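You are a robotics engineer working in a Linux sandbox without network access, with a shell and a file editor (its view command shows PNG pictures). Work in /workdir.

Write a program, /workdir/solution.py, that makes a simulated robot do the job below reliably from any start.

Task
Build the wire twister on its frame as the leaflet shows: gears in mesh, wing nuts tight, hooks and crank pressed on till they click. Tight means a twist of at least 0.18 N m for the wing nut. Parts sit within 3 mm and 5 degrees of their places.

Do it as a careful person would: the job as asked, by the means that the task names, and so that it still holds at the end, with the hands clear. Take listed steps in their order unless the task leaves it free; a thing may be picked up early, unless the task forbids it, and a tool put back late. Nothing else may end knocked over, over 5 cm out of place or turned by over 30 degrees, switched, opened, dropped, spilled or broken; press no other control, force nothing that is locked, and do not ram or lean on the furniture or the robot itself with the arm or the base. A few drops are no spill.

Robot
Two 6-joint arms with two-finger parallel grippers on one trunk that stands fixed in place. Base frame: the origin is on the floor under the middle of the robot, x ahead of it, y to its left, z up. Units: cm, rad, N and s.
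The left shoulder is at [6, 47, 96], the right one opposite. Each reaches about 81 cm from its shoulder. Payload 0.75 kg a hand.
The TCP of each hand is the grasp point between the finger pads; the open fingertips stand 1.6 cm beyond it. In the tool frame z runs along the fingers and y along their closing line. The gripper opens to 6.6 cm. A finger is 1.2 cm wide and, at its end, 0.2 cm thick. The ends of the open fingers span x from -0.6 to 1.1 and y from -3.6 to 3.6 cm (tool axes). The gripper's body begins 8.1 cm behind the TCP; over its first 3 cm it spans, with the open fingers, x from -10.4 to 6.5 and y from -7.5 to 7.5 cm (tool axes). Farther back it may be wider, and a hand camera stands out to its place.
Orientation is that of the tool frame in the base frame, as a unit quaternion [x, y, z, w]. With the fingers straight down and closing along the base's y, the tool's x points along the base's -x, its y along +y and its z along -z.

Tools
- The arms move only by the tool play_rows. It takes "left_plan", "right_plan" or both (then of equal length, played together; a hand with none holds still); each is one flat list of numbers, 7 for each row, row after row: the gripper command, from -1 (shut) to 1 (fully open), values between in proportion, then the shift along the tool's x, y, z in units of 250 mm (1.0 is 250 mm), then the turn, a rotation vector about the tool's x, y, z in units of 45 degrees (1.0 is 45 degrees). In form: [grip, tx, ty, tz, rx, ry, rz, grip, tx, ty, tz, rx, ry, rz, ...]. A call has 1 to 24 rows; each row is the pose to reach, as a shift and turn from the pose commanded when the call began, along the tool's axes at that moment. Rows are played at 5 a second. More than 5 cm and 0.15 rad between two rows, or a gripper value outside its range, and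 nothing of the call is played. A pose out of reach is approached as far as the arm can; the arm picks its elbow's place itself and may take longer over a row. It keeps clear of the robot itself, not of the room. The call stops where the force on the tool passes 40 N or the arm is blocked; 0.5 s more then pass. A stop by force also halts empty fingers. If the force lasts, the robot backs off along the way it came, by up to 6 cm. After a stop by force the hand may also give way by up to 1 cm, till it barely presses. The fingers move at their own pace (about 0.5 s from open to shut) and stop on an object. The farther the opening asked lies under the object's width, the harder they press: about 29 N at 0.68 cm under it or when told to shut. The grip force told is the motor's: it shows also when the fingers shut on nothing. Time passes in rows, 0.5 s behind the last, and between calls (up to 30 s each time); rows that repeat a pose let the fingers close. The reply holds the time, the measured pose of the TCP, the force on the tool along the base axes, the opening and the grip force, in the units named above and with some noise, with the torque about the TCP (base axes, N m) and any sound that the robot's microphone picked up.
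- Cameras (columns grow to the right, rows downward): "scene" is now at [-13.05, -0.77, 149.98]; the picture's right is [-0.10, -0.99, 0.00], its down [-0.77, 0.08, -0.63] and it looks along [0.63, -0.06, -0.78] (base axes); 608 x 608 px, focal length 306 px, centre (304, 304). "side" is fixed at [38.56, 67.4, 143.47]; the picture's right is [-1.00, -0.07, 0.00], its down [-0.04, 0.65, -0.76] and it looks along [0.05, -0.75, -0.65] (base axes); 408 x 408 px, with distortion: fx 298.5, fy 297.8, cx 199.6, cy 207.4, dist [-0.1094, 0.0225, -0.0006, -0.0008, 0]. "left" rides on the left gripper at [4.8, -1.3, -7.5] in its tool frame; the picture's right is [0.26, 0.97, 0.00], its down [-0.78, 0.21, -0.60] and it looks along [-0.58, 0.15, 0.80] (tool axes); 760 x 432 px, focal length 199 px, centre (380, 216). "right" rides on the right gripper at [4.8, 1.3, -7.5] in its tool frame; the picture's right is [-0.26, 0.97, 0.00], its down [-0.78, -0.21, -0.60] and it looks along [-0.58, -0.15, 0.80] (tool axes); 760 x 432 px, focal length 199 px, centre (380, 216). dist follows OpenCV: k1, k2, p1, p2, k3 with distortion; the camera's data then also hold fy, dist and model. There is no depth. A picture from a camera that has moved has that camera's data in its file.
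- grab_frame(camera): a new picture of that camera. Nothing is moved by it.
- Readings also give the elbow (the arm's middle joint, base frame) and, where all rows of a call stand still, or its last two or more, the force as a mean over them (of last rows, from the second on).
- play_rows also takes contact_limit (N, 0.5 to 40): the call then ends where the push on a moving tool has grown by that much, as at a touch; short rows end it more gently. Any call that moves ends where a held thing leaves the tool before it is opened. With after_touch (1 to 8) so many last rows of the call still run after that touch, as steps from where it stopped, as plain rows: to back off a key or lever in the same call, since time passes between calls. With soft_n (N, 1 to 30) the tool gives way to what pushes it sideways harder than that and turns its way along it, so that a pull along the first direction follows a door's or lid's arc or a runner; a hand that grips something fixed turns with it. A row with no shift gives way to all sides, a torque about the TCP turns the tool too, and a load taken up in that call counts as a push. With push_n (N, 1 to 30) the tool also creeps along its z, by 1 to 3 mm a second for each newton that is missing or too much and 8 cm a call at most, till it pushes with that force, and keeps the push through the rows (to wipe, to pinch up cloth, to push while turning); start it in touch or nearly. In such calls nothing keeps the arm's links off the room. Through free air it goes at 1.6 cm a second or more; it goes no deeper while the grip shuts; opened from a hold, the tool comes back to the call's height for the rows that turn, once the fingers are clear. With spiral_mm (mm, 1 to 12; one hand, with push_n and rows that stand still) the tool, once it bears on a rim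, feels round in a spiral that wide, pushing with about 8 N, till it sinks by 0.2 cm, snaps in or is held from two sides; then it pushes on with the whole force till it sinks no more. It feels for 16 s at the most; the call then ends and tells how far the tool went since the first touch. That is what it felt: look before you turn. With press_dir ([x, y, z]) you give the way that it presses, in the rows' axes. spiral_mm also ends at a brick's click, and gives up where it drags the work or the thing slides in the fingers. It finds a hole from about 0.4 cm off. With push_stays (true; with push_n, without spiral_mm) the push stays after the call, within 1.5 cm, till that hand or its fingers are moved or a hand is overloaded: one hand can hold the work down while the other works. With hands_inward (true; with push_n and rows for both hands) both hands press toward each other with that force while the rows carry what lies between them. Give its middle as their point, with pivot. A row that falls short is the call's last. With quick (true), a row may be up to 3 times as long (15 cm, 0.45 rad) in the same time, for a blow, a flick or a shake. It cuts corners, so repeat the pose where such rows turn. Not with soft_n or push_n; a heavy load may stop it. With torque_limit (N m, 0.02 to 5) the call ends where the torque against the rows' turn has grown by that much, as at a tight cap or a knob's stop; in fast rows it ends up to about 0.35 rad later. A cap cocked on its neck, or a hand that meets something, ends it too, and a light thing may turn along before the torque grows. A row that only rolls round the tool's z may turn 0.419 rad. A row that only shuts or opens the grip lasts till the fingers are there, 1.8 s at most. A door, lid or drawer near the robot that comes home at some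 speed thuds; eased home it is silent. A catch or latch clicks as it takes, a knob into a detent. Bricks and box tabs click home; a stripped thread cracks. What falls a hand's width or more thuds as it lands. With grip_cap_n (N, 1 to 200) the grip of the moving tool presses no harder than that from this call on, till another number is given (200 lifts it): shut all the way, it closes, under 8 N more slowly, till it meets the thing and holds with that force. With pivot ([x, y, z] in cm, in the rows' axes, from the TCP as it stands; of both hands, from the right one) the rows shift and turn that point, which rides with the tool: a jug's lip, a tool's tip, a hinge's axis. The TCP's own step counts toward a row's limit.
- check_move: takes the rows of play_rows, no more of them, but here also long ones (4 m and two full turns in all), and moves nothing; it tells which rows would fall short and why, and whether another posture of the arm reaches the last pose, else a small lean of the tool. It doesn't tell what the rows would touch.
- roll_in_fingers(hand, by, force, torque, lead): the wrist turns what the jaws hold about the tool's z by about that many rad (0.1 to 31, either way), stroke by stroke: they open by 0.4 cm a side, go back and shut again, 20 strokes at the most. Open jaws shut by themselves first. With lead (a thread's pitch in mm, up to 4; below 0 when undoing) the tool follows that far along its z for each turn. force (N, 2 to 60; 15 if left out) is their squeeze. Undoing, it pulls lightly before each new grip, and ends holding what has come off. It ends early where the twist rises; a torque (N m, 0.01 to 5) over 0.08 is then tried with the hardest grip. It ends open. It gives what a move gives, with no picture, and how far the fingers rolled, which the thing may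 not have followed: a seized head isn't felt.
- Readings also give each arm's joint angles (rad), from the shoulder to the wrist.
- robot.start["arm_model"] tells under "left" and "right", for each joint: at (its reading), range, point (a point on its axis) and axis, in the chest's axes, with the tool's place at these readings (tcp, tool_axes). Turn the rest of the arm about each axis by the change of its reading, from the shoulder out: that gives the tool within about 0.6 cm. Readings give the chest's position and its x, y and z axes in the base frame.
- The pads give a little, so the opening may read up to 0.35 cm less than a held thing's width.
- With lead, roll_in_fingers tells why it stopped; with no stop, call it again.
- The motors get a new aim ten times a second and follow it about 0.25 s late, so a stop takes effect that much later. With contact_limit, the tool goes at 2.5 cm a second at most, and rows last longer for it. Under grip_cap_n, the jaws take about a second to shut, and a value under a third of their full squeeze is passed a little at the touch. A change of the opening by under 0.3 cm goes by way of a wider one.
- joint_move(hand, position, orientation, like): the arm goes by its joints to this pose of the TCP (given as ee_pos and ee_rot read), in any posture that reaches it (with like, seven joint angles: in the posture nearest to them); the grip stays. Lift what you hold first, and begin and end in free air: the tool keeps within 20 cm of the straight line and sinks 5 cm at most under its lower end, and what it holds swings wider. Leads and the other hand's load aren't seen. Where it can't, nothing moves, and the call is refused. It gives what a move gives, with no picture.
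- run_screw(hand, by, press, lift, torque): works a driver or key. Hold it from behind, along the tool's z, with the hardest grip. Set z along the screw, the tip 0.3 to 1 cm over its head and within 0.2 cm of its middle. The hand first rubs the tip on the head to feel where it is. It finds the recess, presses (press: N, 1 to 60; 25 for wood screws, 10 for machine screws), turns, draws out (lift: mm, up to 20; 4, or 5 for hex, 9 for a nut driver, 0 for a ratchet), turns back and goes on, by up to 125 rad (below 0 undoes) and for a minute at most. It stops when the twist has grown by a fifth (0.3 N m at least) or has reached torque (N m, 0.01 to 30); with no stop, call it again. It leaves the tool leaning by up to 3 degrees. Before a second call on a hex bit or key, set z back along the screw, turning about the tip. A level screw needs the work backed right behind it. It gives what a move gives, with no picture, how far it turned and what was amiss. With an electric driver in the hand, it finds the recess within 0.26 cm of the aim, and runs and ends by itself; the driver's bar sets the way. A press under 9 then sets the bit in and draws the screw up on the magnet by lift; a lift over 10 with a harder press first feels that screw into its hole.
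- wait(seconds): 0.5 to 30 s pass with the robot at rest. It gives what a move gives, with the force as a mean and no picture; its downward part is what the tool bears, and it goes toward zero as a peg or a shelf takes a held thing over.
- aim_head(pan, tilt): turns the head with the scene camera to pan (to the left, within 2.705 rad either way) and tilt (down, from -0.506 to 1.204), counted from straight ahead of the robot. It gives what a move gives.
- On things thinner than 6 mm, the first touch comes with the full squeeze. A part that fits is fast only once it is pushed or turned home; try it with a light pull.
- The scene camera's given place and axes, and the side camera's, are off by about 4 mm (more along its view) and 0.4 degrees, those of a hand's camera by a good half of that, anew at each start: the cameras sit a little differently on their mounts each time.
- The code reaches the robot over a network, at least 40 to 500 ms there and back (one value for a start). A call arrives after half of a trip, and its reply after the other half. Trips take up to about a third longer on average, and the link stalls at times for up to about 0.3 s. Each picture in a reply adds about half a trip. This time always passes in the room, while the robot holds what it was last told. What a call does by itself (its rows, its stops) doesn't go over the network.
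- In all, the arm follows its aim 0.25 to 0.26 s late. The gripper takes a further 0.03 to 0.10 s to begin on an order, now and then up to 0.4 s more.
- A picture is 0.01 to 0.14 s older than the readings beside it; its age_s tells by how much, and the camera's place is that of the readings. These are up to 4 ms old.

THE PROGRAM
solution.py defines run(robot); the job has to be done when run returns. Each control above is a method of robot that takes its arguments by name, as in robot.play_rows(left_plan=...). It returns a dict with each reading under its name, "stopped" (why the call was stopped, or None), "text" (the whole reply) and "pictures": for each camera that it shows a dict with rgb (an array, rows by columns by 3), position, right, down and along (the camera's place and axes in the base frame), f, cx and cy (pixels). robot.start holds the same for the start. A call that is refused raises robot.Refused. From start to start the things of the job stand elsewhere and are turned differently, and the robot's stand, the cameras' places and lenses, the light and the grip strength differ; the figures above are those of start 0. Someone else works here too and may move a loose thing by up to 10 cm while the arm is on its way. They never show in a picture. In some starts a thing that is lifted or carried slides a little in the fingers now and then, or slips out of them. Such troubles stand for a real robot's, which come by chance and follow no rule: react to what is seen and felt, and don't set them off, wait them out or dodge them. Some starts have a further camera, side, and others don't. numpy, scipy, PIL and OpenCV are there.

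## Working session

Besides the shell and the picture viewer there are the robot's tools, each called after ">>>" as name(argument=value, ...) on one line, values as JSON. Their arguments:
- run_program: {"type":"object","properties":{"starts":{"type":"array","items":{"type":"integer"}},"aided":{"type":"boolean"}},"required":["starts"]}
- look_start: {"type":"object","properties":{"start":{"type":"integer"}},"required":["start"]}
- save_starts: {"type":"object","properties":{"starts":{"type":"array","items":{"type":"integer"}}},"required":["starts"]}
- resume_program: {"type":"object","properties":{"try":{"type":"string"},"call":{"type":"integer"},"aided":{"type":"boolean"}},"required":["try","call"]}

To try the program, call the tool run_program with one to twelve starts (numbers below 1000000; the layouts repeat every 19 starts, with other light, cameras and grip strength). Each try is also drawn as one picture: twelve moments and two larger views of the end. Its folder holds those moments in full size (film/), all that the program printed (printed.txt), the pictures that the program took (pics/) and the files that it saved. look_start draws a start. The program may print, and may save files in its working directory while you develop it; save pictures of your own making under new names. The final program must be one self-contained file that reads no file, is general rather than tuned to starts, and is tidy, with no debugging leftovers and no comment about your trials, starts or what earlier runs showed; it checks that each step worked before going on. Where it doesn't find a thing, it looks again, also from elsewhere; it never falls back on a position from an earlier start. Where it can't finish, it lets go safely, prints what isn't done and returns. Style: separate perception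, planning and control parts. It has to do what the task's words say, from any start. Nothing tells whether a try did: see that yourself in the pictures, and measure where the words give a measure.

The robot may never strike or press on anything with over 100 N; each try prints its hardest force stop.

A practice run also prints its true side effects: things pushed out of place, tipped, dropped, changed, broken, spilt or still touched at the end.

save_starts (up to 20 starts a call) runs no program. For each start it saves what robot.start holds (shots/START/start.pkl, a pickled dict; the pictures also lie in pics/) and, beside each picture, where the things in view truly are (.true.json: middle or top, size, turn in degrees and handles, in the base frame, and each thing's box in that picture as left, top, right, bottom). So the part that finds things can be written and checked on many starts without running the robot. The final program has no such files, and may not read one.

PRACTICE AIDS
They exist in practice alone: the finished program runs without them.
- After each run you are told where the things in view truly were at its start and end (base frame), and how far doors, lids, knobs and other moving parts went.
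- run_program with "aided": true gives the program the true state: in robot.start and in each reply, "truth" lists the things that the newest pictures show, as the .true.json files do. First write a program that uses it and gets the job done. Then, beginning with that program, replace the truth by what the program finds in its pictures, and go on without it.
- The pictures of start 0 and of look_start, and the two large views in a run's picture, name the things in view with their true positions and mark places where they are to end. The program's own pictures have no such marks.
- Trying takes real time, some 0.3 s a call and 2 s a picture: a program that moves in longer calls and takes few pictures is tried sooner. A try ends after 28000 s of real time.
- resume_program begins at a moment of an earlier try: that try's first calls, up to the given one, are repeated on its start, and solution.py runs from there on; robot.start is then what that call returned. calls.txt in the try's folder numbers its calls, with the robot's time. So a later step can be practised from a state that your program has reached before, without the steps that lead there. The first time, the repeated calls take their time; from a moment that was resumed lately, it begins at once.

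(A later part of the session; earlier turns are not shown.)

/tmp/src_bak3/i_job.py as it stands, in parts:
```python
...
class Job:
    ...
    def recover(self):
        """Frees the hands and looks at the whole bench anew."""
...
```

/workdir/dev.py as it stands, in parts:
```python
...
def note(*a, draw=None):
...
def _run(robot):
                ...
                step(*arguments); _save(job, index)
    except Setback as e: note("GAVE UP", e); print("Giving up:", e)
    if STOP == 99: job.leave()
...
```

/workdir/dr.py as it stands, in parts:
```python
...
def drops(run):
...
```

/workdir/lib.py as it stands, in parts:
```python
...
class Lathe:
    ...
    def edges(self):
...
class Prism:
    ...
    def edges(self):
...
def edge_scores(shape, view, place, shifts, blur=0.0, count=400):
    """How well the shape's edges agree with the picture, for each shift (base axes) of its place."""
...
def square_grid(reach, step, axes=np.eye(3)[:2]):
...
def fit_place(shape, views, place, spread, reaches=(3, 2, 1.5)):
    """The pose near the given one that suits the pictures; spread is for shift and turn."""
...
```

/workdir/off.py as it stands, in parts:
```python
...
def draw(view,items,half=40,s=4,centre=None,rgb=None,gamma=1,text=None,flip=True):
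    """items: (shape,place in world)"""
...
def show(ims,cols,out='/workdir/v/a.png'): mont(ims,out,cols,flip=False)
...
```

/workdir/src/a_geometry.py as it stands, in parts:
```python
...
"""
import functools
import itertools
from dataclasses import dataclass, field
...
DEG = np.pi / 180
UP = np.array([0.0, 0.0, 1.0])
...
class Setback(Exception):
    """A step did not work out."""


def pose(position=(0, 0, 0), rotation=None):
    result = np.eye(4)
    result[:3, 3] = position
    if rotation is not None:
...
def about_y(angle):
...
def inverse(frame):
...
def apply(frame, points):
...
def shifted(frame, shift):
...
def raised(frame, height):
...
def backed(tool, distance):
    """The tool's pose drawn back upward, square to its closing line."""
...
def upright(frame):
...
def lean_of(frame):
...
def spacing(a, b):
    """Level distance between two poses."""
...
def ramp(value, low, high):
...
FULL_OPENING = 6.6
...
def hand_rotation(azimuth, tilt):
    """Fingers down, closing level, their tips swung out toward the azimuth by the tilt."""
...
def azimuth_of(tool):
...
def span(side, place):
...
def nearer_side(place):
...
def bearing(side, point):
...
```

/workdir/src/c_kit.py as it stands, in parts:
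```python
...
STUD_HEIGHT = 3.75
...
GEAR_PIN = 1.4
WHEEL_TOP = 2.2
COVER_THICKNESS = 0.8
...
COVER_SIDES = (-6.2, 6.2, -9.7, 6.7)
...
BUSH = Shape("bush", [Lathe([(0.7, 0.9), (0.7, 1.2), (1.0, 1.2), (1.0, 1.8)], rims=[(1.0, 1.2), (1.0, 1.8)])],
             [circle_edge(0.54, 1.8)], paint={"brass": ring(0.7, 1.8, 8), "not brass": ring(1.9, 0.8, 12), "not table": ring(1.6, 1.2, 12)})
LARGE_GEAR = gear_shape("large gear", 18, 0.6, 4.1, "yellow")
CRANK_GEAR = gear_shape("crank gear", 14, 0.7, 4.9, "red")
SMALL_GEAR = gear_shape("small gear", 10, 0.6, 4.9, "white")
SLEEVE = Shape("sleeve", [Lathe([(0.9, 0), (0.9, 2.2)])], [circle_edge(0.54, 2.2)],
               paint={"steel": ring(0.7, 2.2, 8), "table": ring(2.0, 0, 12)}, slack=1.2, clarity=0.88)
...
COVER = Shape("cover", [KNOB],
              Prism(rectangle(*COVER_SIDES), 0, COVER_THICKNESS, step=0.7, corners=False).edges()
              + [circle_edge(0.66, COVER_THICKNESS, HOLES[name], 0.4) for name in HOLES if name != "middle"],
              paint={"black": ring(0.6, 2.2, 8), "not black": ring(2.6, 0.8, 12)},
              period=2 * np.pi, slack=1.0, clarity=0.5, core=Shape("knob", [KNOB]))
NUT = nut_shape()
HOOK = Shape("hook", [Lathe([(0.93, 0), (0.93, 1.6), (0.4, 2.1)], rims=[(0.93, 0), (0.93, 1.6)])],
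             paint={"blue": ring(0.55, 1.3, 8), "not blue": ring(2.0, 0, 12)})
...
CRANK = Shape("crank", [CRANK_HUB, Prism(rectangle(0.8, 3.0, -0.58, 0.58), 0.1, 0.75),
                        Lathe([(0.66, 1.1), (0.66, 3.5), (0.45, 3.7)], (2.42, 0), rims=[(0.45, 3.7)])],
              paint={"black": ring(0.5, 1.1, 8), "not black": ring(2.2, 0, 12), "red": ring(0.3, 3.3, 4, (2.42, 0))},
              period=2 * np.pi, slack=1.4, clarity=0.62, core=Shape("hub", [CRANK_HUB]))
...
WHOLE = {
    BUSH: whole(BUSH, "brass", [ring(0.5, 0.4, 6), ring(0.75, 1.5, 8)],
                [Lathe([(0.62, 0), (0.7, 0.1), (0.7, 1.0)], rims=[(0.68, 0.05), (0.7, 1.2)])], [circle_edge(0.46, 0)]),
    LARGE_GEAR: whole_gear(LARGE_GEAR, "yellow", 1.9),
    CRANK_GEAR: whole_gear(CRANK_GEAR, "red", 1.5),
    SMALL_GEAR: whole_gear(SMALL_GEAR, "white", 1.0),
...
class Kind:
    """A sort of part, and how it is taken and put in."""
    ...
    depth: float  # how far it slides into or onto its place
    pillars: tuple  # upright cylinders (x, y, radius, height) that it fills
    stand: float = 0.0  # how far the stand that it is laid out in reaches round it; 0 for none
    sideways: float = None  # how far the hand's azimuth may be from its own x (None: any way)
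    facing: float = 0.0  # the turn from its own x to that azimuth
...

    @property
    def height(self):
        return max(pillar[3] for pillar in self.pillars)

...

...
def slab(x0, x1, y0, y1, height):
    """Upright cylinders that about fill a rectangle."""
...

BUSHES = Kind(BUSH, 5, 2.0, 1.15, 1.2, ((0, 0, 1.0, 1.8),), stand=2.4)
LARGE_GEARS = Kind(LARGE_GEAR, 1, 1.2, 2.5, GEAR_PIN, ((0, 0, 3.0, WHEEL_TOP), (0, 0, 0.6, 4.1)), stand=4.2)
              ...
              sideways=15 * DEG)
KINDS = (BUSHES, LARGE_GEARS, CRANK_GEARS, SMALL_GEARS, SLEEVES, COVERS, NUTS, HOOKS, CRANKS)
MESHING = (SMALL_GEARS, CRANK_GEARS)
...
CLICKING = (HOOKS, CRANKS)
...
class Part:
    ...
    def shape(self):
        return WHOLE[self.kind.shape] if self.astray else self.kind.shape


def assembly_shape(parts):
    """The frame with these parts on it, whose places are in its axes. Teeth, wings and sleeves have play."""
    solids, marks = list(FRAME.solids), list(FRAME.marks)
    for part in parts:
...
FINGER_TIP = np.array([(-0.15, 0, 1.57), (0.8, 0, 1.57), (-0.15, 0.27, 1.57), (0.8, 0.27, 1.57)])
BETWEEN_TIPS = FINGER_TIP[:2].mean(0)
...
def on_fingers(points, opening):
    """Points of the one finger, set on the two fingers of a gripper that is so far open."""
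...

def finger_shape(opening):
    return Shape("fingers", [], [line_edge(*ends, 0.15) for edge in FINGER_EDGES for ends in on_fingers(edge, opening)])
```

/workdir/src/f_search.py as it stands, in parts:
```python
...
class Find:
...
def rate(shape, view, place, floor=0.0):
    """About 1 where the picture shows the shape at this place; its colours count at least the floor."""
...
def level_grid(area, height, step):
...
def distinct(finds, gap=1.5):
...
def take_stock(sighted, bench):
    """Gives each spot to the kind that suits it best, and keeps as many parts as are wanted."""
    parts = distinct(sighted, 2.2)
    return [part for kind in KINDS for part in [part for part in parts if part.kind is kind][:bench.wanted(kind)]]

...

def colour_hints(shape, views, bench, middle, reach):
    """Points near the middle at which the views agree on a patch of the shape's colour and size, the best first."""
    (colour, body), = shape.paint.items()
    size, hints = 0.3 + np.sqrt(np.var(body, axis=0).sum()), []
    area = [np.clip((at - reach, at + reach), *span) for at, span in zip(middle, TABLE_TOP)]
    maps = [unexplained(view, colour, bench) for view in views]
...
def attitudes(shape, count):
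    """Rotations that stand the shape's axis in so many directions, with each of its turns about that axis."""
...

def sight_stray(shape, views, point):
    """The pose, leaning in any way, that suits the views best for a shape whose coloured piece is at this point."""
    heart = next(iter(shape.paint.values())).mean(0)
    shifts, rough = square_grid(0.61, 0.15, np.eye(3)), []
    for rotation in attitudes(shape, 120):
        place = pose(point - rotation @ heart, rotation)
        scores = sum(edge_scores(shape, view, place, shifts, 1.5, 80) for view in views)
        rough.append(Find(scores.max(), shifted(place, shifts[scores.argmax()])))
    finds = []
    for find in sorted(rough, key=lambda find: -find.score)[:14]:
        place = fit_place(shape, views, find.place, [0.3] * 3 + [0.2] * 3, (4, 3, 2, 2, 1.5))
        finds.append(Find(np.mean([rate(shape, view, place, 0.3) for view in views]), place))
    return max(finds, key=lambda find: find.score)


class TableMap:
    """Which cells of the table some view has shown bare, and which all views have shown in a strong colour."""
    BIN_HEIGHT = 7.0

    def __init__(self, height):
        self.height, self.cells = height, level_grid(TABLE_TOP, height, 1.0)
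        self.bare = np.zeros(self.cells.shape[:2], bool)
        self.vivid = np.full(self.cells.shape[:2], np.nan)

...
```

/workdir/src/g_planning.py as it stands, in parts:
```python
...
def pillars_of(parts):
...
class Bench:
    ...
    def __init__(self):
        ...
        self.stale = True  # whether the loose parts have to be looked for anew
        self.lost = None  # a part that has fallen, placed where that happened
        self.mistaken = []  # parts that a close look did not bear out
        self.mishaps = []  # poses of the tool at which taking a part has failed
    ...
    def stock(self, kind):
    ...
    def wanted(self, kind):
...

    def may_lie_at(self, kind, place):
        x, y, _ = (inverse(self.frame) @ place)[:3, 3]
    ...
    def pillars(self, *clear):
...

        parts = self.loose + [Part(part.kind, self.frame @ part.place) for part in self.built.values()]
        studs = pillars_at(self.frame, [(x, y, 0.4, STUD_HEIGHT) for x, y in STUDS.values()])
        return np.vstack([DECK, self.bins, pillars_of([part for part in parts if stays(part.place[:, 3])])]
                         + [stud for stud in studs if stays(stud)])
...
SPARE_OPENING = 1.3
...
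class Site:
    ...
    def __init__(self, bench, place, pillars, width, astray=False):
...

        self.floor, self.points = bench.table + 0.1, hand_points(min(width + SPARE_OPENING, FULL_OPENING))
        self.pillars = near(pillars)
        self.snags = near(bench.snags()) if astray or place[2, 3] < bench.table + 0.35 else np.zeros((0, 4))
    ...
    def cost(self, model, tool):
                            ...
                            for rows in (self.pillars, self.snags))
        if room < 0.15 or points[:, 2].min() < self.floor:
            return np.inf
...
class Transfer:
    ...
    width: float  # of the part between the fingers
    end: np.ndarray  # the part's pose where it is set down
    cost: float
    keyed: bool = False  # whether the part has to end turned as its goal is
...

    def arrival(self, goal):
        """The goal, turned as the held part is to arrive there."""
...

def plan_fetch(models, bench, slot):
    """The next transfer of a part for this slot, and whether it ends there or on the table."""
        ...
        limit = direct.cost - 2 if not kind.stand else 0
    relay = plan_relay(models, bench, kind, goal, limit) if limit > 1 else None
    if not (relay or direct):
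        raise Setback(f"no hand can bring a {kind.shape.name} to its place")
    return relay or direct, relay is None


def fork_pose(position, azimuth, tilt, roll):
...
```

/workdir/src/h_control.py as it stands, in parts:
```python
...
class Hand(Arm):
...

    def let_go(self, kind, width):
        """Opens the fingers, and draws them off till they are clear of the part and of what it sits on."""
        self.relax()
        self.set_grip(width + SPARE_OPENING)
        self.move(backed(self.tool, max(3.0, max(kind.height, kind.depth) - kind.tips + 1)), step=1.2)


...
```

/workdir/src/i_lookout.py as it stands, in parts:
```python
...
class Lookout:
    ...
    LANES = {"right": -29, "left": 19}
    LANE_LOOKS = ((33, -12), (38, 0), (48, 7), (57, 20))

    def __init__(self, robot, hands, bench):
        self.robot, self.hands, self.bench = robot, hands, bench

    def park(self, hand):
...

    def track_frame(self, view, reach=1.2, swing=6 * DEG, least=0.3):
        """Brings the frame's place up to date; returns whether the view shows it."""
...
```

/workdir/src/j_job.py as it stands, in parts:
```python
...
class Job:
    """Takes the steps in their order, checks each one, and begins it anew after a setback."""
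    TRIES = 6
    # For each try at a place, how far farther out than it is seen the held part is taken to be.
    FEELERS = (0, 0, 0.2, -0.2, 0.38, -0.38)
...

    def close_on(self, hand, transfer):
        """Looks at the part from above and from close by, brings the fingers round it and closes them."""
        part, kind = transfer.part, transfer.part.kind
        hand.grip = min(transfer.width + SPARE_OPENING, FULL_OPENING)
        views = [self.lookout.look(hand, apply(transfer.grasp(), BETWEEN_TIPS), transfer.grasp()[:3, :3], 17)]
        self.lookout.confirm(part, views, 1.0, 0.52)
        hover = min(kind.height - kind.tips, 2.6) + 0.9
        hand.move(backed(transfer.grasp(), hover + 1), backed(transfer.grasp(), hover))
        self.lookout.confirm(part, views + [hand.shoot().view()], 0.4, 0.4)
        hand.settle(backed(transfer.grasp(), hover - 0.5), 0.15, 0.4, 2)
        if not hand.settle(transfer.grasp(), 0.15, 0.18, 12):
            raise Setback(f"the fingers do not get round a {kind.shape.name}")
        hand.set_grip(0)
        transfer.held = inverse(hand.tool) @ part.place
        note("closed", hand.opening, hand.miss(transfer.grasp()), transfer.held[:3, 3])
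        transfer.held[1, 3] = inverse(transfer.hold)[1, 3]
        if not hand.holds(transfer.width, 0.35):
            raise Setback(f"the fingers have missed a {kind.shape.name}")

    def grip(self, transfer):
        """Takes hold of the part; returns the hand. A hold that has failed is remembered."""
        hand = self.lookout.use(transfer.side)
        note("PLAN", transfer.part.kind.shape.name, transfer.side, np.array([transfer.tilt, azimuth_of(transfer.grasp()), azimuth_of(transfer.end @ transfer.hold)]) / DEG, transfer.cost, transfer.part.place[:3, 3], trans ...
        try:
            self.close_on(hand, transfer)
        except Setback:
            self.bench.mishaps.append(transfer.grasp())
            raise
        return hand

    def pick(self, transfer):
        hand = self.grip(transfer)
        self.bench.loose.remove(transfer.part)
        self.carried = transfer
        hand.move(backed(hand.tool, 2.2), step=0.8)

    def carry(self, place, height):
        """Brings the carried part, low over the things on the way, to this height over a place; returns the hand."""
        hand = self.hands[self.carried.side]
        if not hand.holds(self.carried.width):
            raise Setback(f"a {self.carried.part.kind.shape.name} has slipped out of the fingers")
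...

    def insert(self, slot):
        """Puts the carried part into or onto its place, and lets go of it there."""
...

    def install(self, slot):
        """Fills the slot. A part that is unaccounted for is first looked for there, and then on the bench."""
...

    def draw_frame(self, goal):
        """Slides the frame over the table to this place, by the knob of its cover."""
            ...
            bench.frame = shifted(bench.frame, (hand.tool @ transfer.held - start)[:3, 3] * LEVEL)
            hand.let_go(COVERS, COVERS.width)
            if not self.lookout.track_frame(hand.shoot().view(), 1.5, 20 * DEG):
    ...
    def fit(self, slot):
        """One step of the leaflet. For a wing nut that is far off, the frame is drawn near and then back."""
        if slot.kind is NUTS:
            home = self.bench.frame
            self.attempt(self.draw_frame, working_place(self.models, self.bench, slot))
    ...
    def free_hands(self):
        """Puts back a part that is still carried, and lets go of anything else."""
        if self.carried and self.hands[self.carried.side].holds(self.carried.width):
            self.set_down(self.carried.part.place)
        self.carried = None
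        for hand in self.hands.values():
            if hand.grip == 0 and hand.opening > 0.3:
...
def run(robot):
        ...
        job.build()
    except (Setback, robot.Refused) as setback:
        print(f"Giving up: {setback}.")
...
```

View /workdir/v/a.png

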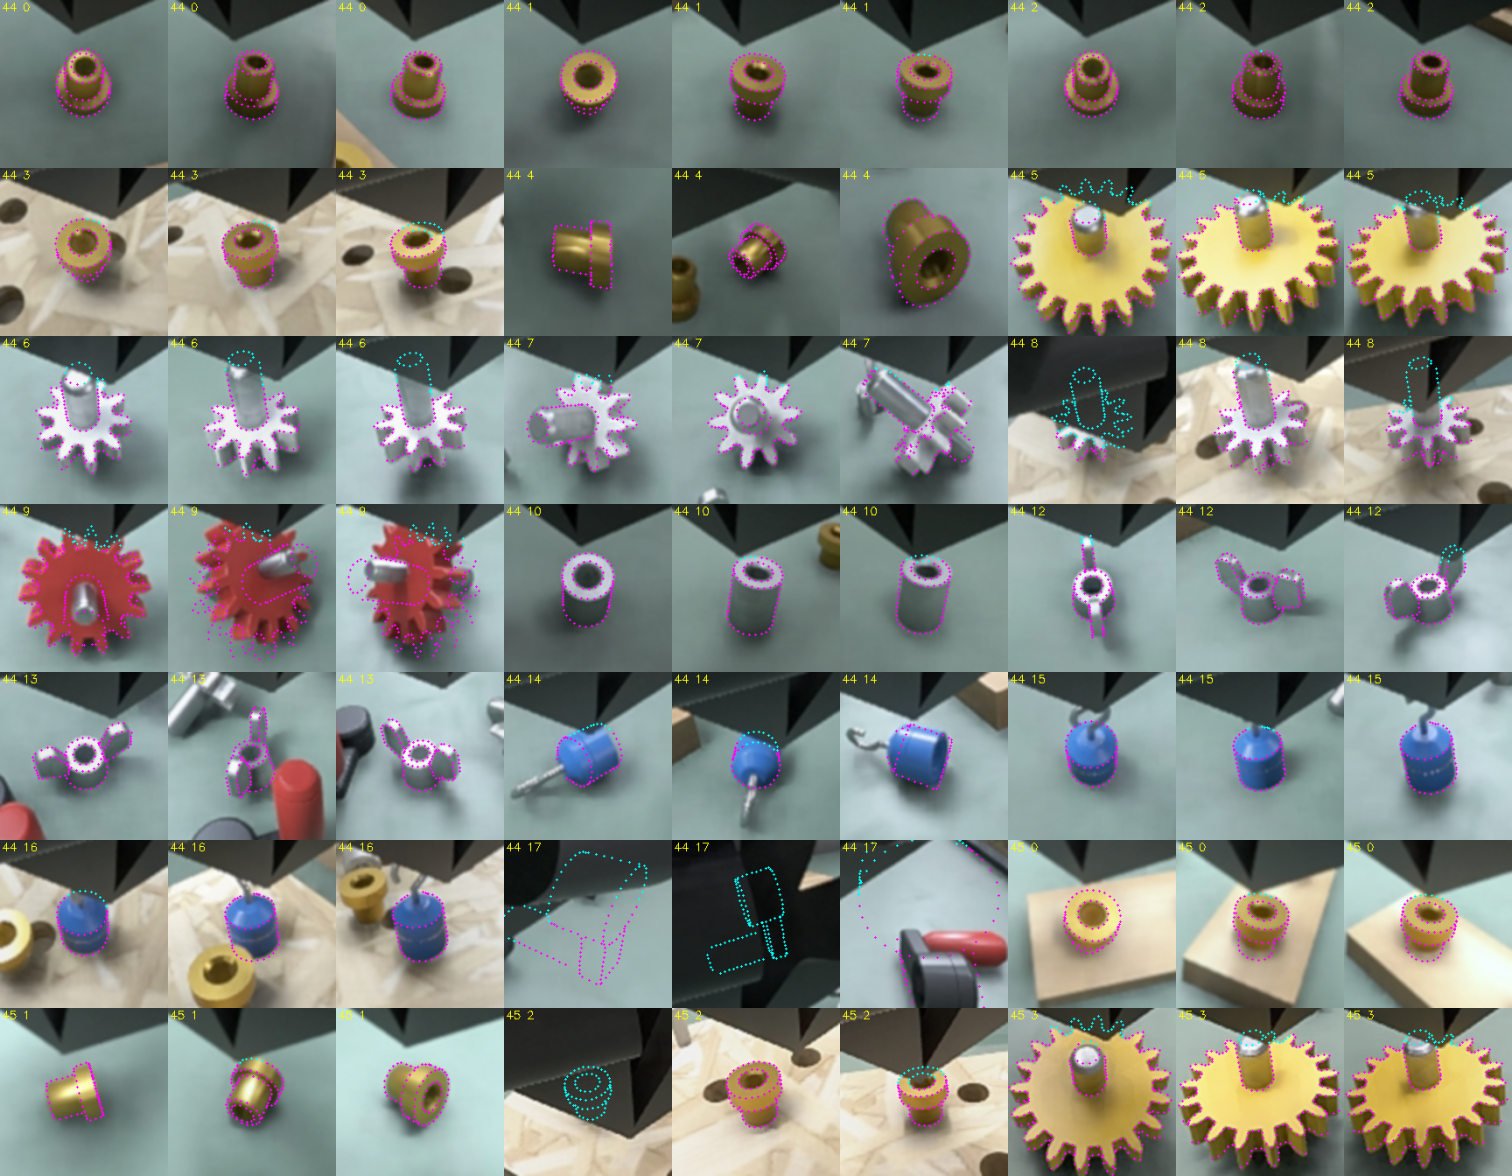

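```bash
cd /workdir && cp -r src /tmp/src_bak5 && python3 - <<'E'
import re
def sub(f,a,b):
    s=open(f).read(); assert s.count(a)==1,(f,a,s.count(a)); open(f,'w').write(s.replace(a,b))
A='src/a_geometry.py';C='src/c_kit.py';F='src/f_search.py';G='src/g_planning.py';H='src/h_control.py';I='src/i_lookout.py';J='src/j_job.py'
sub(A,'''    """A step did not work out."""
''','''    """A step did not work out."""


class DeadEnd(Exception):
    """Trying again is of no use."""
''')
# ---- kit
sub(C,'''    pillars: tuple  # upright cylinders (x, y, radius, height) that it fills
''','''    pillars: tuple  # upright cylinders (x, y, radius, height) that it fills
    handles: tuple  # where it can be taken however it lies: x, height and width
''')
sub(C,'''    @property
    def rest(self):''','''    @functools.cached_property
    def outline(self):
        """Points on its edges."""
        return np.vstack([points for points, _ in WHOLE[self.shape].edges])

    @property
    def rest(self):''')
s=open(C).read();a=s.index('BUSHES = Kind(');b=s.index('KINDS = (')
s=s[:a]+'''def gear_kind(shape, count, width, tips, radius, height):
    return Kind(shape, count, width, tips, GEAR_PIN, ((0, 0, radius, WHEEL_TOP), (0, 0, width / 2, height)),
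                ((0, height - 0.5, width), (0, height - 1.0, width), (0, 0.5, 0.94)), stand=4.2)


BUSHES = Kind(BUSH, 5, 2.0, 1.15, 1.2, ((0, 0, 1.0, 1.8),), ((0, 1.5, 2.0), (0, 0.4, 1.4)), stand=2.4)
LARGE_GEARS = gear_kind(LARGE_GEAR, 1, 1.2, 2.5, 3.0, 4.1)
CRANK_GEARS = gear_kind(CRANK_GEAR, 1, 1.4, 2.9, 2.4, 4.9)
SMALL_GEARS = gear_kind(SMALL_GEAR, 3, 1.2, 2.9, 1.8, 4.9)
SLEEVES = Kind(SLEEVE, 2, 1.8, 0.6, STUD_HEIGHT, ((0, 0, 0.9, 2.2),), ((0, 1.2, 1.8),))
COVERS = Kind(COVER, 1, 2.4, 1.15, 1.7, ((0, 0, 1.2, 2.5),) + slab(*COVER_SIDES, COVER_THICKNESS), ((0, 1.8, 2.4),))
NUTS = Kind(NUT, 2, 3.6, 0.65, 0.75, ((0, 0, 0.85, 1.15), (1.2, 0, 0.6, 2.1), (-1.2, 0, 0.6, 2.1)), ((0, 1.3, 3.6),),
            sideways=0.0, facing=np.pi / 2, swing=50 * DEG)
HOOKS = Kind(HOOK, 3, 1.86, 0.55, 1.0, ((0, 0, 0.93, 2.1), (0, 0, 0.75, 4.1)), ((0, 0.9, 1.86),))
CRANKS = Kind(CRANK, 1, 2.16, 0.5, 1.0, ((0, 0, 1.08, 1.45), (1.5, 0, 0.65, 0.75), (2.42, 0, 0.7, 3.7)),
              ((0, 0.8, 2.16), (2.42, 2.6, 1.32)), sideways=15 * DEG)
'''+s[b:]
s=s.replace('''def finger_shape(opening):''','''def in_fingers_way(points, opening):
    """Whether any of these points of the tool's axes is met by fingers that come in and close to this opening."""
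    x, y, back = points[:, 0], points[:, 1], BETWEEN_TIPS[2] + 0.15 - points[:, 2]
    return np.any((back > 0) & (np.abs(y) > opening / 2 + 0.15) & (x > -0.3 - 0.36 * back) & (x < 0.95 + 0.25 * back))


def finger_shape(opening):''')
open(C,'w').write(s)
# ---- perception
s=open(F).read();a=s.index('def sight_stray(');b=s.index('class TableMap')
s=s[:a]+'''def sight_stray(shape, views, point):
    """The pose, leaning in any way, that suits the views best for a shape whose coloured piece is at this point."""
    def best_shifts(places, step, blur, count):
        shifts, finds = square_grid(3.1 * step, step, np.eye(3)), []
        for place in places:
            scores = sum(edge_scores(shape, view, place, shifts, blur, 80) for view in views)
            finds.append(Find(scores.max(), shifted(place, shifts[scores.argmax()])))
        return [find.place for find in sorted(finds, key=lambda find: -find.score)[:count]]

    (_, body), = shape.paint.items()
    size, finds = body_size(body), []
    places = [pose(point - rotation @ body.mean(0), rotation) for rotation in attitudes(shape, 120)]
    for place in best_shifts(best_shifts(places, 0.18 * size, 1.6 * size, 40), 0.1, 1.2, 14):
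        place = fit_place(shape, views, place, [0.3] * 3 + [0.2] * 3, (4, 3, 2, 2, 1.5))
        if shape is WHOLE[SLEEVE] and place[2, 2] < 0:
            place = place @ pose(SLEEVES.height * UP, about_y(np.pi))
        if lean_of(place) < 7 * DEG:
            place = fit_place(shape, views, upright(place), [0.3] * 3 + [1e-4, 1e-4, 0.1], (2, 1.5))
        finds.append(Find(np.mean([rate(shape, view, place, 0.3) for view in views]), place))
    return max(finds, key=lambda find: find.score)


'''+s[b:]
s=s.replace('''    size, hints = 0.3 + np.sqrt(np.var(body, axis=0).sum()), []
''','''    size, hints = body_size(body), []
''').replace('''def colour_hints(''','''def body_size(points):
    return 0.3 + np.sqrt(np.var(points, axis=0).sum())


def colour_hints(''')
s=s.replace('''    """Gives each spot to the kind that suits it best, and keeps as many parts as are wanted."""
    parts = distinct(sighted, 2.2)
''','''    """Gives each spot to the kind that suits it best, and keeps as many parts as are wanted; strays stay."""
    strays = [part for part in bench.loose if part.astray]
    parts = strays + [part for part in distinct(sighted, 2.2)
                      if all(spacing(part.place, stray.place) > 2.2 for stray in strays)]
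''')
open(F,'w').write(s)
# ---- planning
sub(G,'''        self.lost = None  # a part that has fallen, placed where that happened
''','''        self.lost = None  # where the part in work was last known to be
''')
sub(G,'''    def may_lie_at(self, kind, place):''','''    def parts(self):
        return self.loose + [Part(part.kind, self.frame @ part.place) for part in self.built.values()]

    def knows_of(self, stray):
        return any(part.kind is stray.kind and np.linalg.norm(part.middle - stray.middle) < 1.0 for part in self.parts())

    def may_lie_at(self, kind, place):''')
sub(G,'''        parts = self.loose + [Part(part.kind, self.frame @ part.place) for part in self.built.values()]
        studs =''','''        studs =''')
sub(G,"pillars_of([part for part in parts if stays","pillars_of([part for part in self.parts() if stays")
sub(C,'''        return WHOLE[self.kind.shape] if self.astray else self.kind.shape
''','''        return WHOLE[self.kind.shape] if self.astray else self.kind.shape

    @property
    def middle(self):
        return apply(self.place, self.kind.outline.mean(0))
''')
sub(G,'''        self.floor, self.points = bench.table + 0.1, hand_points(min(width + SPARE_OPENING, FULL_OPENING))
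''','''        self.points = hand_points(min(width + SPARE_OPENING, FULL_OPENING))
        self.floors = bench.table + np.where(self.points[:, 2] < -8, 1.2, 0.1)
''')
sub(G,"points[:, 2].min() < self.floor:","np.any(points[:, 2] < self.floors):")
sub(G,'''    end: np.ndarray  # the part's pose where it is set down
''','''    end: np.ndarray  # the part's pose where it is set down; None where it is only to be turned more upright
''')
sub(G,'''    def arrival(self, goal):''','''    def drawn_back(self, tool, distance):
        """The tool's pose on the way by which the open fingers come and go."""
        return tool @ pose(-distance * UP) if self.end is None else backed(tool, distance)

    def arrival(self, goal):''')
sub(G,'''def plan_fetch(models, bench, slot):''','''def lowest_tip(tool, width):
    return apply(tool, np.vstack(on_fingers(FINGER_TIP, width + SPARE_OPENING)))[:, 2].min()


def side_holds(part, table):
    """Tool poses in which the pads lie on one of the part's handles, with the width there and a cost."""
    kind = part.kind
    floor = max(table, apply(part.place, kind.outline)[:, 2].min())
    azimuths = kind.facing + np.arange(0, 360, 180 if kind is NUTS else 10) * DEG
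    for (x, height, width), azimuth, tilt in itertools.product(kind.handles, azimuths, np.arange(-180, 180, 4) * DEG):
        rotation = hand_rotation(azimuth, tilt)
        tool = part.place @ pose((x, 0, height) - rotation @ (BETWEEN_TIPS - 0.35 * UP), rotation)
        if abs(tool[2, 1]) < 0.35 and tool[2, 2] < -0.6:
            lift = max(0, floor + 0.2 - lowest_tip(tool, width))
            tool = raised(tool, lift)
            if lift < 0.5 and not in_fingers_way(apply(inverse(tool) @ part.place, kind.outline), width):
                yield tool, width, 3 * abs(tilt) + 2 * lift + 2 * abs(tool[2, 1])


def plan_righting(models, bench, part):
    """How to take a fallen part as nearly from its top as can be, so as to set it down more upright; or None."""
    sites = {width: Site(bench, part.place, bench.pillars(part.place), width, True) for *_, width in part.kind.handles}
    best = None
    for tool, width, cost in sorted(side_holds(part, bench.table), key=lambda hold: hold[2]):
        for model in models:
            limit = best.cost if best else np.inf
            if cost < limit and (total := cost + sites[width].cost(model, tool)) < limit:
                best = Transfer(part, model.side, inverse(part.place) @ tool, width, None, total)
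    return best


def plan_landing(model, bench, transfer):
    """The pose on a free spot in which to set the held part down, as nearly upright as the hand can turn it.

    Where it will not stand yet, the hand must be able to come back to it leaning the other way.
    """
    kind, best = transfer.part.kind, (np.inf, None)
    outline = apply(transfer.held, kind.outline)
    for spot in bench.free_spots(max(kind.radius + 1, 3)):
        site, point = Site(bench, spot.place, bench.pillars(), transfer.width), spot.place[:3, 3]
        for turned, pitch in itertools.product(np.arange(-120, 121, 20) * DEG, np.arange(-48, 55, 3) * DEG):
            rotation, again = (hand_rotation(bearing(model.side, point) + turned, tilt)
                               for tilt in (pitch, -np.sign(pitch) * 36 * DEG))
            lean = lean_of(rotation @ transfer.held[:3, :3])
            cost = 5 * lean - 0.1 * spot.score
            if cost < best[0]:
                tool = pose(point - rotation @ outline.mean(0), rotation)
                tool = raised(tool, bench.table - min(apply(tool, outline)[:, 2].min(), lowest_tip(tool, transfer.width) - 0.2))
                cost += site.cost(model, tool)
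                if cost < best[0] and lean > 20 * DEG:
                    cost += min(site.cost(model, pose(point + 2.5 * UP, again)), 3)
                best = min(best, (cost, tool @ transfer.held), key=lambda option: option[0])
    if best[1] is None:
        raise Setback(f"there is no room to set a {kind.shape.name} down")
    return best[1]


def plan_fetch(models, bench, slot):''')
sub(G,'''    relay = plan_relay(models, bench, kind, goal, limit) if limit > 1 else None
    if not (relay or direct):
        raise Setback(f"no hand can bring a {kind.shape.name} to its place")
    return relay or direct, relay is None
''','''    relay = plan_relay(models, bench, kind, goal, limit) if limit > 1 else None
    transfer = relay or direct or plan_righting(models, bench, bench.stock(kind)[0])
    if transfer is None:
        raise Setback(f"no hand can take hold of a {kind.shape.name}")
    return transfer, transfer is direct
''')
# ---- control
sub(H,'''    def let_go(self, kind, width):
        """Opens the fingers, and draws them off till they are clear of the part and of what it sits on."""
        self.relax()
        self.set_grip(width + SPARE_OPENING)
        self.move(backed(self.tool, max(3.0, max(kind.height, kind.depth) - kind.tips + 1)), step=1.2)
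''','''    def let_go(self, transfer):
        """Opens the fingers, and draws them off till they are clear of the part and of what it sits on."""
        kind = transfer.part.kind
        self.relax()
        self.set_grip(transfer.width + SPARE_OPENING)
        self.move(transfer.drawn_back(self.tool, max(3.0, max(kind.height, kind.depth) - kind.tips + 1)), step=1.2)
''')
# ---- lookout
sub(I,'''    LANE_LOOKS = ((33, -12), (38, 0), (48, 7), (57, 20))
''','''    LANE_LOOKS = ((33, -12), (38, 0), (48, 7), (57, 20))
    # Azimuth and tilt (degrees) and distance of the looks for a fallen part, and at it.
    WIDE_LOOKS = ((-40, 20, 24), (40, 20, 24), (0, 5, 24))
    CLOSE_LOOKS = ((0, 10, 14), (-55, 28, 14), (55, 28, 14))
''')
sub(I,'''    def track_frame(self, view,''','''    def views_round(self, point, looks):
        """Views of the point past the open fingers, from those sides that the nearer hand can get to."""
        hand, views = self.use(nearer_side(pose(point))), []
        hand.grip, far_off = FULL_OPENING, ramp(span(hand.side, pose(point)), 55, 72)
        for azimuth, tilt, distance in looks:
            with contextlib.suppress(Setback):
                views.append(self.look_aslant(hand, point, azimuth, tilt + (36 - tilt) * far_off * 0.7, distance))
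        return views

    def examine(self, kind, point):
        """The unknown part of this kind that close views show near the point, or None."""
        shape, views = WHOLE[kind.shape], self.views_round(point, self.CLOSE_LOOKS)
        for hint in colour_hints(shape, views, self.bench, point, 1)[:2] if len(views) > 1 else ():
            find = sight_stray(shape, views, hint.place[:3, 3])
            for view in views: note("stray", hint.score, find.score, lean_of(find.place) / DEG, find.place[:3, 3], draw=(shape, view, find.place))
            stray = Part(kind, find.place, find.score, astray=True)
            if find.score > 0.7 and not self.bench.knows_of(stray):
                return stray
        return None

    def hunt(self, kind, clue, everywhere=False):
        """The fallen part of this kind near the clue or, farther and farther off, anywhere on the table; or None."""
        bench, examined = self.bench, []
        patches = level_grid(((31, 70), (-48, 48)), 0, 18).reshape(-1, 3) if everywhere else []
        for middle in sorted([clue[:3, 3], *patches], key=lambda point: spacing(pose(point), clue)):
            middle = np.r_[middle[:2], bench.table + 2]
            views = self.views_round(middle, self.WIDE_LOOKS)
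            hints = colour_hints(WHOLE[kind.shape], views, bench, middle, 11) if views else []
            note("hints", kind.shape.name, middle, [(hint.score, hint.place[:3, 3]) for hint in hints[:4]])
            for hint in hints[:3]:
                if all(spacing(hint.place, other.place) > 1.5 for other in examined):
                    examined.append(hint)
                    if stray := self.examine(kind, hint.place[:3, 3]):
                        return stray
        return None

    def track_frame(self, view,''')
sub(A,'import functools\n','import contextlib\nimport functools\n')
# ---- job
s=open(J).read();a=s.index('    def close_on(');b=s.index('    def insert(')
s=s[:a]+'''    def close_on(self, hand, transfer):
        """Looks at the part from above and from close by, brings the fingers round it and closes them."""
        part, kind = transfer.part, transfer.part.kind
        hand.grip = min(transfer.width + SPARE_OPENING, FULL_OPENING)
        views = [self.lookout.look(hand, apply(transfer.grasp(), BETWEEN_TIPS), transfer.grasp()[:3, :3], 17)]
        self.lookout.confirm(part, views, 1.0, 0.52)
        hover = 3.0 if part.astray else min(kind.height - kind.tips, 2.6) + 0.9
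        hand.move(*(transfer.drawn_back(transfer.grasp(), distance) for distance in (hover + 1, hover)))
        self.lookout.confirm(part, views + [hand.shoot().view()], 0.4, 0.4)
        hand.settle(transfer.drawn_back(transfer.grasp(), hover - 0.5), 0.15, 0.4, 2)
        hand.settle(transfer.grasp(), 0.15, 0.18, 12)
        if np.linalg.norm(hand.miss(transfer.grasp())[:3]) > 0.35:
            raise Setback(f"the fingers do not get round a {kind.shape.name}")
        hand.set_grip(0)
        transfer.held = inverse(hand.tool) @ part.place
        note("closed", hand.opening, hand.miss(transfer.grasp()), transfer.held[:3, 3])
        transfer.held[1, 3] = inverse(transfer.hold)[1, 3]
        if not hand.holds(transfer.width, 0.35):
            raise Setback(f"the fingers have missed a {kind.shape.name}")

    def grip(self, transfer):
        """Takes hold of the part; returns the hand. A hold that has failed is remembered."""
        hand = self.lookout.use(transfer.side)
        note("PLAN", transfer.part.kind.shape.name, transfer.side, np.array([transfer.tilt, azimuth_of(transfer.grasp()), np.pi - lean_of(transfer.grasp())]) / DEG, transfer.cost, transfer.part.place[:3, 3], transfer.end is not None and transfer.end[:3, 3])
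        try:
            self.close_on(hand, transfer)
        except Setback:
            self.bench.mishaps.append(transfer.grasp())
            raise
        return hand

    def pick(self, transfer):
        try:
            hand = self.grip(transfer)
        finally:
            self.bench.loose.remove(transfer.part)
            self.bench.lost = transfer.part.place
        self.carried = transfer
        hand.move(backed(hand.tool, 2.2), step=0.8)

    def carry(self, place, height):
        """Brings the carried part, low over the things on the way, to this height over a place; returns the hand."""
        hand = self.hands[self.carried.side]
        if not hand.holds(self.carried.width):
            raise Setback(f"a {self.carried.part.kind.shape.name} has slipped out of the fingers")
        hand.travel(raised(place @ inverse(self.carried.held), height), just_clear(self.bench, self.carried.load()), 2.5)
        return hand

    def release(self):
        transfer, self.carried = self.carried, None
        hand = self.hands[transfer.side]
        self.bench.lost = hand.tool @ transfer.held
        hand.let_go(transfer)

    def set_down(self, place=None):
        """Sets the carried part on the table: at this place, or else on a free spot as nearly upright as can be."""
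        transfer = self.carried
        if place is None:
            place = plan_landing(self.hands[transfer.side].model, self.bench, transfer)
            note("LANDING", place[:3, 3], lean_of(place) / DEG, np.array([azimuth_of(place @ inverse(transfer.held)), np.pi - lean_of(place @ inverse(transfer.held))]) / DEG)
        self.carry(place, 1.4).lower(place @ inverse(transfer.held), 1.5)
        self.release()
        return Part(transfer.part.kind, place)

    def fetch(self, slot):
        """Picks up a part for the slot, after setting it down on the way as often as need be."""
        for _ in range(6):
            transfer, final = plan_fetch(self.models, self.bench, slot)
            self.pick(transfer)
            if final:
                return
            part = self.set_down(None if transfer.end is None else transfer.arrival(transfer.end))
            if slot.kind.stand or transfer.part.astray:
                part = self.lookout.examine(slot.kind, part.middle)
            if part is None:
                raise Setback(f"a {slot.kind.shape.name} has not stayed where it was set down")
            self.bench.loose.append(part)
        raise Setback(f"a {slot.kind.shape.name} will not stand up")

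'''+s[b:]
a=s.index('    def install(');b=s.index('    def draw_frame(')
s=s[:a]+'''    def recover(self, slot, everywhere):
        """Looks for a missing part in its slot if it was last known there, and round about; it may be home already."""
        bench, kind, place = self.bench, slot.kind, None
        seat = bench.frame @ bench.seat(slot)
        clue = seat if bench.lost is None else bench.lost
        if bench.lost is not None and spacing(bench.lost, seat) < 3:
            place = self.lookout.sight_slot(self.lookout.use(nearer_side(seat)), slot, near=False)
        stray = self.lookout.hunt(kind, clue, everywhere) if place is None else Part(kind, bench.frame @ place, astray=True)
        if stray:
            in_slot = spacing(stray.place, bench.frame @ bench.seat(slot)) < 0.4 and lean_of(stray.place) < 5 * DEG
            may_be_home = in_slot and (kind not in CLICKING or slot is self.homed)
            if not (may_be_home and self.accept(slot, inverse(bench.frame) @ stray.place)):
                bench.loose.append(stray)

    def restock(self, slot):
        """Brings the record of the loose parts up to date, so that there is a part for this slot."""
        bench, kind = self.bench, slot.kind
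        if bench.lacks(kind) and bench.lost is not None:
            self.recover(slot, False)
        if bench.stale or bench.lacks(kind):
            self.lookout.survey()
        if not (slot in bench.built or bench.stock(kind)):
            self.recover(slot, True)
        if not (slot in bench.built or bench.stock(kind)):
            raise DeadEnd(f"a {kind.shape.name} is nowhere to be found")

    def install(self, slot):
        """Fills the slot, and sees that the part stays there."""
        self.restock(slot)
        if slot not in self.bench.built:
            self.fetch(slot)
            hand = self.hands[self.carried.side]
            self.insert(slot)
            if not self.accept(slot, self.lookout.sight_slot(hand, slot)):
                raise Setback(f"the {slot.name} has not stayed in its place")

'''+s[b:]
s=s.replace("hand.let_go(COVERS, COVERS.width)","hand.let_go(transfer)")
s=s.replace('''        """One step of the leaflet. For a wing nut that is far off, the frame is drawn near and then back."""
''','''        """One step of the leaflet. For a wing nut that is far off, the frame is drawn near and then back."""
        self.bench.lost = None
''')
s=s.replace('''        """Puts back a part that is still carried, and lets go of anything else."""
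        if self.carried and self.hands[self.carried.side].holds(self.carried.width):
            self.set_down(self.carried.part.place)
        self.carried = None
''','''        """Sets down a part that is still carried, and lets go of anything else."""
        if self.carried and self.hands[self.carried.side].holds(self.carried.width):
            self.set_down()
        elif self.carried:
            self.release()
''')
s=s.replace("    TRIES = 6\n","    TRIES = 8\n").replace("except (Setback, robot.Refused) as setback:","except (Setback, DeadEnd, robot.Refused) as setback:")
open(J,'w').write(s)
E
sed -i 's/except Setback as e: note("GAVE UP"/except (Setback, DeadEnd) as e: note("GAVE UP"/' dev.py; ./build.sh dev.py; grep -h -B3 -A2 "meet the robot" runs/034_start4*/log.txt | cut -c1-260 | head -30
```

```text
c258 closed 1.07 [-0.4 -1.0 -1.5 mm -0.2 0.2 -0.0 deg] [ 0.42 -0.09  4.62]
c261   TEXT play_rows heard: thud
c269 DROP 5 small gear table -65 3 [ 24.11 -22.02  86.08] ((18.30 -28.50 75.50) 116)
c270   TEXT play_rows right hand out of reach, approached as far as the arm can: row 8 (row 8: the arm would meet the robot's body; short by 1.6 cm and 0.0 rad)
c274   TEXT play_rows right hand out of reach, approached as far as the arm can: row 24 (row 24: the arm would meet the robot's body; short by 1.5 cm and 0.0 rad)
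c275   TEXT play_rows right hand out of reach, approached as far as the arm can: row 1 (row 1: the arm would meet the robot's body; short by 3.5 cm and 0.017 rad)
c281 PLAN small gear right [15.   28.71 38.79] 0.23 [ 55.84 -19.71  74.61] [54.2  -8.26 81.61]
c284 look 1.19 [0.1 -1.0 0.0 mm -0.0 -0.0 -0.3 deg] #17 T(2.6 -0.9 -0.1 mm yaw 0 tilt 0)
--
c141 look 1.06 [-1.4 0.4 -0.0 mm 0.0 -0.0 0.0 deg] #5 T(-6.4 2.2 -0.6 mm yaw -0 tilt 0)
c143 hover 1.15 [0.0 -0.2 -0.4 mm -0.0 -0.0 -0.0 deg] #6 T(-6.5 2.4 -0.2 mm yaw -0 tilt 0)
c147 closed 1.87 [0.1 -0.1 0.4 mm -0.1 -0.0 0.0 deg] [0.31 0.   2.68]
c149   TEXT play_rows left hand out of reach, approached as far as the arm can: row 16 (row 16: the arm would meet the robot's body; short by 0.5 cm and 0.087 rad)
c150 Traceback (most recent call last):
  File "solution.py", line 2239, in run
```

```bash
cd /workdir && (timeout 550 python3 -u /tmp/s1.py 0 > /tmp/o0.txt 2>&1 & timeout 550 python3 -u /tmp/s1.py 1 > /tmp/o1.txt 2>&1; wait); cat /tmp/o0.txt /tmp/o1.txt | sort -k1,1n -k2,2n | sed 's/  */ /g' | cut -c1-150
```

```text
44 0 bush rack tilt 180 0.49*(0.9) 0.10 0.09 0.08 | hint off [-0.2 0. 0.1] score 1.24 lean 177 6s
44 1 bush table tilt 0 0.72*(0.8) 0.10 0.08 0.08 | hint off [0.1 0.1 0.4] score 1.26 lean 0 6s
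44 2 bush table tilt 180 0.55*(0.3) 0.08 0.08 0.07 | hint off [0. 0.1 0. ] score 1.31 lean 178 6s
44 3 bush frame tilt 0 0.42*(0.8) 0.18 0.15 0.14*(5.8) | hint off [-0. -0. 0.8] score 1.24 lean 0 6s
44 4 bush table tilt 180 0.35 0.15 0.11*(1.0) | hint off [-0.1 0.2 -0.1] score 1.03 lean 74 6s
44 5 large gear table tilt 0 0.27*(0.8) 0.15*(3.9) 0.13 | hint off [-0.7 -0.7 0.7] score 1.32 lean 0 11s
44 6 small gear table tilt 0 0.47*(0.9) 0.16 0.08 0.06 | hint off [-0.4 -0. -0. ] score 1.29 lean 0 16s
44 7 small gear table tilt 45 0.54*(0.9) 0.20*(4.3) 0.13 0.08 | hint off [0.5 0.5 0.5] score 0.93 lean 45 16s
44 8 small gear frame tilt 0 0.39*(0.6) 0.24 0.23 0.20 | hint off [ 0.7 0.2 -0.1] score 0.81 lean 0 13s
44 9 crank gear table tilt 126 0.09 | hint off [ 0.8 -0.5 -1.6] score 1.05 lean 126 9s
44 10 sleeve table tilt 180 0.53*(1.1) 0.34 0.29 0.24 | hint off [-0.1 0.1 -0.2] score 1.37 lean 0 5s
44 11 sleeve frame tilt 90 0.28 0.25 0.23 0.22 0s
44 12 wing nut table tilt 0 0.48*(1.0) 0.40 0.28 0.28 | hint off [-0.8 -0.4 0. ] score 1.28 lean 0 26s
44 13 wing nut table tilt 0 0.42 0.41*(0.8) 0.39 0.35 | hint off [ 0.1 0. -0. ] score 1.15 lean 0 26s
44 14 hook table tilt 90 0.22*(2.0) 0.09 | hint off [ 0.1 0. -0.2] score 0.79 lean 71 4s
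44 15 hook table tilt None 0.69 0.10 0.09 0.09 | hint off [-0.1 0.1 -0.1] score 1.39 lean 0 5s
44 16 hook frame tilt None 0.63 0.07 | hint off [-0.1 -0.1 0.4] score 1.29 lean 0 5s
44 17 crank table tilt None 0.09 0.06 | hint off [ 0.5 -0.9 0.7] score 0.19 lean 99 92s
45 0 bush rack tilt 0 0.36 0.35 0.31*(1.7) 0.25 | hint off [0.1 0.1 0.5] score 1.14 lean 0 5s
45 1 bush table tilt 75 0.31*(0.8) 0.20 0.19 0.18 | hint off [-0.1 -0. 0. ] score 1.06 lean 76 4s
45 2 bush frame tilt 0 0.22*(0.6) 0.20 0.19 0.18 | hint off [ 0.1 0. -0.3] score 0.85 lean 0 5s
45 3 large gear table tilt 0 0.48*(1.7) 0.14 0.13 0.08 | hint off [-0.2 -0.7 0.2] score 1.42 lean 0 10s
45 4 small gear table tilt 0 0.44*(0.8) 0.13 0.08 0.07 | hint off [-0.1 0.5 -0.4] score 1.12 lean 0 14s
45 5 small gear table tilt 116 0s
45 6 small gear frame tilt 0 0.45*(0.6) 0.29 0.29 0.28 | hint off [-0.9 -0. 0.5] score 0.99 lean 0 15s
45 7 crank gear table tilt 126 0.16*(1.9) 0.10 | hint off [0.4 0.3 1. ] score 1.03 lean 126 10s
45 8 sleeve table tilt 180 0.44*(0.8) 0.26 0.25 0.23 | hint off [ 0.3 -0. 1. ] score 1.25 lean 0 5s
45 9 wing nut table tilt 98 0.36*(1.6) 0.27 0.21 0.16 | hint off [-0.3 0.6 0.1] score 1.17 lean 98 26s
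45 10 hook table tilt None 0.36 0.09 0.08 0.07 | hint off [-0.6 -0. 0.2] score 0.55 lean 67 5s
45 11 hook table tilt 0 0.70*(1.2) 0.37 0.11 0.10 | hint off [-0.1 0. -0. ] score 1.37 lean 0 5s
45 12 hook frame tilt None 0.48 0.09 0.08 | hint off [-0. 0.2 0.2] score 0.93 lean 107 4s
45 13 crank table tilt None 0.51 0.07 | hint off [-0.2 -0.2 0.3] score 1.13 lean 87 93s
46 0 bush rack tilt 0 0.71*(0.9) 0.09 0.09*(7.0) 0.09 | hint off [-0. -0.1 0.6] score 1.30 lean 0 6s
46 1 bush table tilt 0 0.53*(1.0) 0.09 0.08*(4.1) 0.07 | hint off [ 0.1 -0.1 0.5] score 1.27 lean 0 5s
```

```bash
cd /workdir && cat > /tmp/s2.py <<'E'
import sys;sys.path.insert(0,'/workdir')
from dr import *
out=dict((o[0],o[1]) for o in pickle.load(open('/tmp/s1_0.pkl','rb'))+pickle.load(open('/tmp/s1_1.pkl','rb')))
ims=[]
for run,n in (('034_start44',14),('034_start45',10),('034_start45',12),('034_start45',11)):
    d=drops(run)[n];V=[d['view'](s) for s in d['close']]
    ims+=[draw(v,[(WHOLE[HOOK],out[run,n])],half=44,s=4,gamma=.8,rgb=v.raw) for v in V]
show(ims,6)
E
python3 /tmp/s2.py
```

```text
(no output)
```

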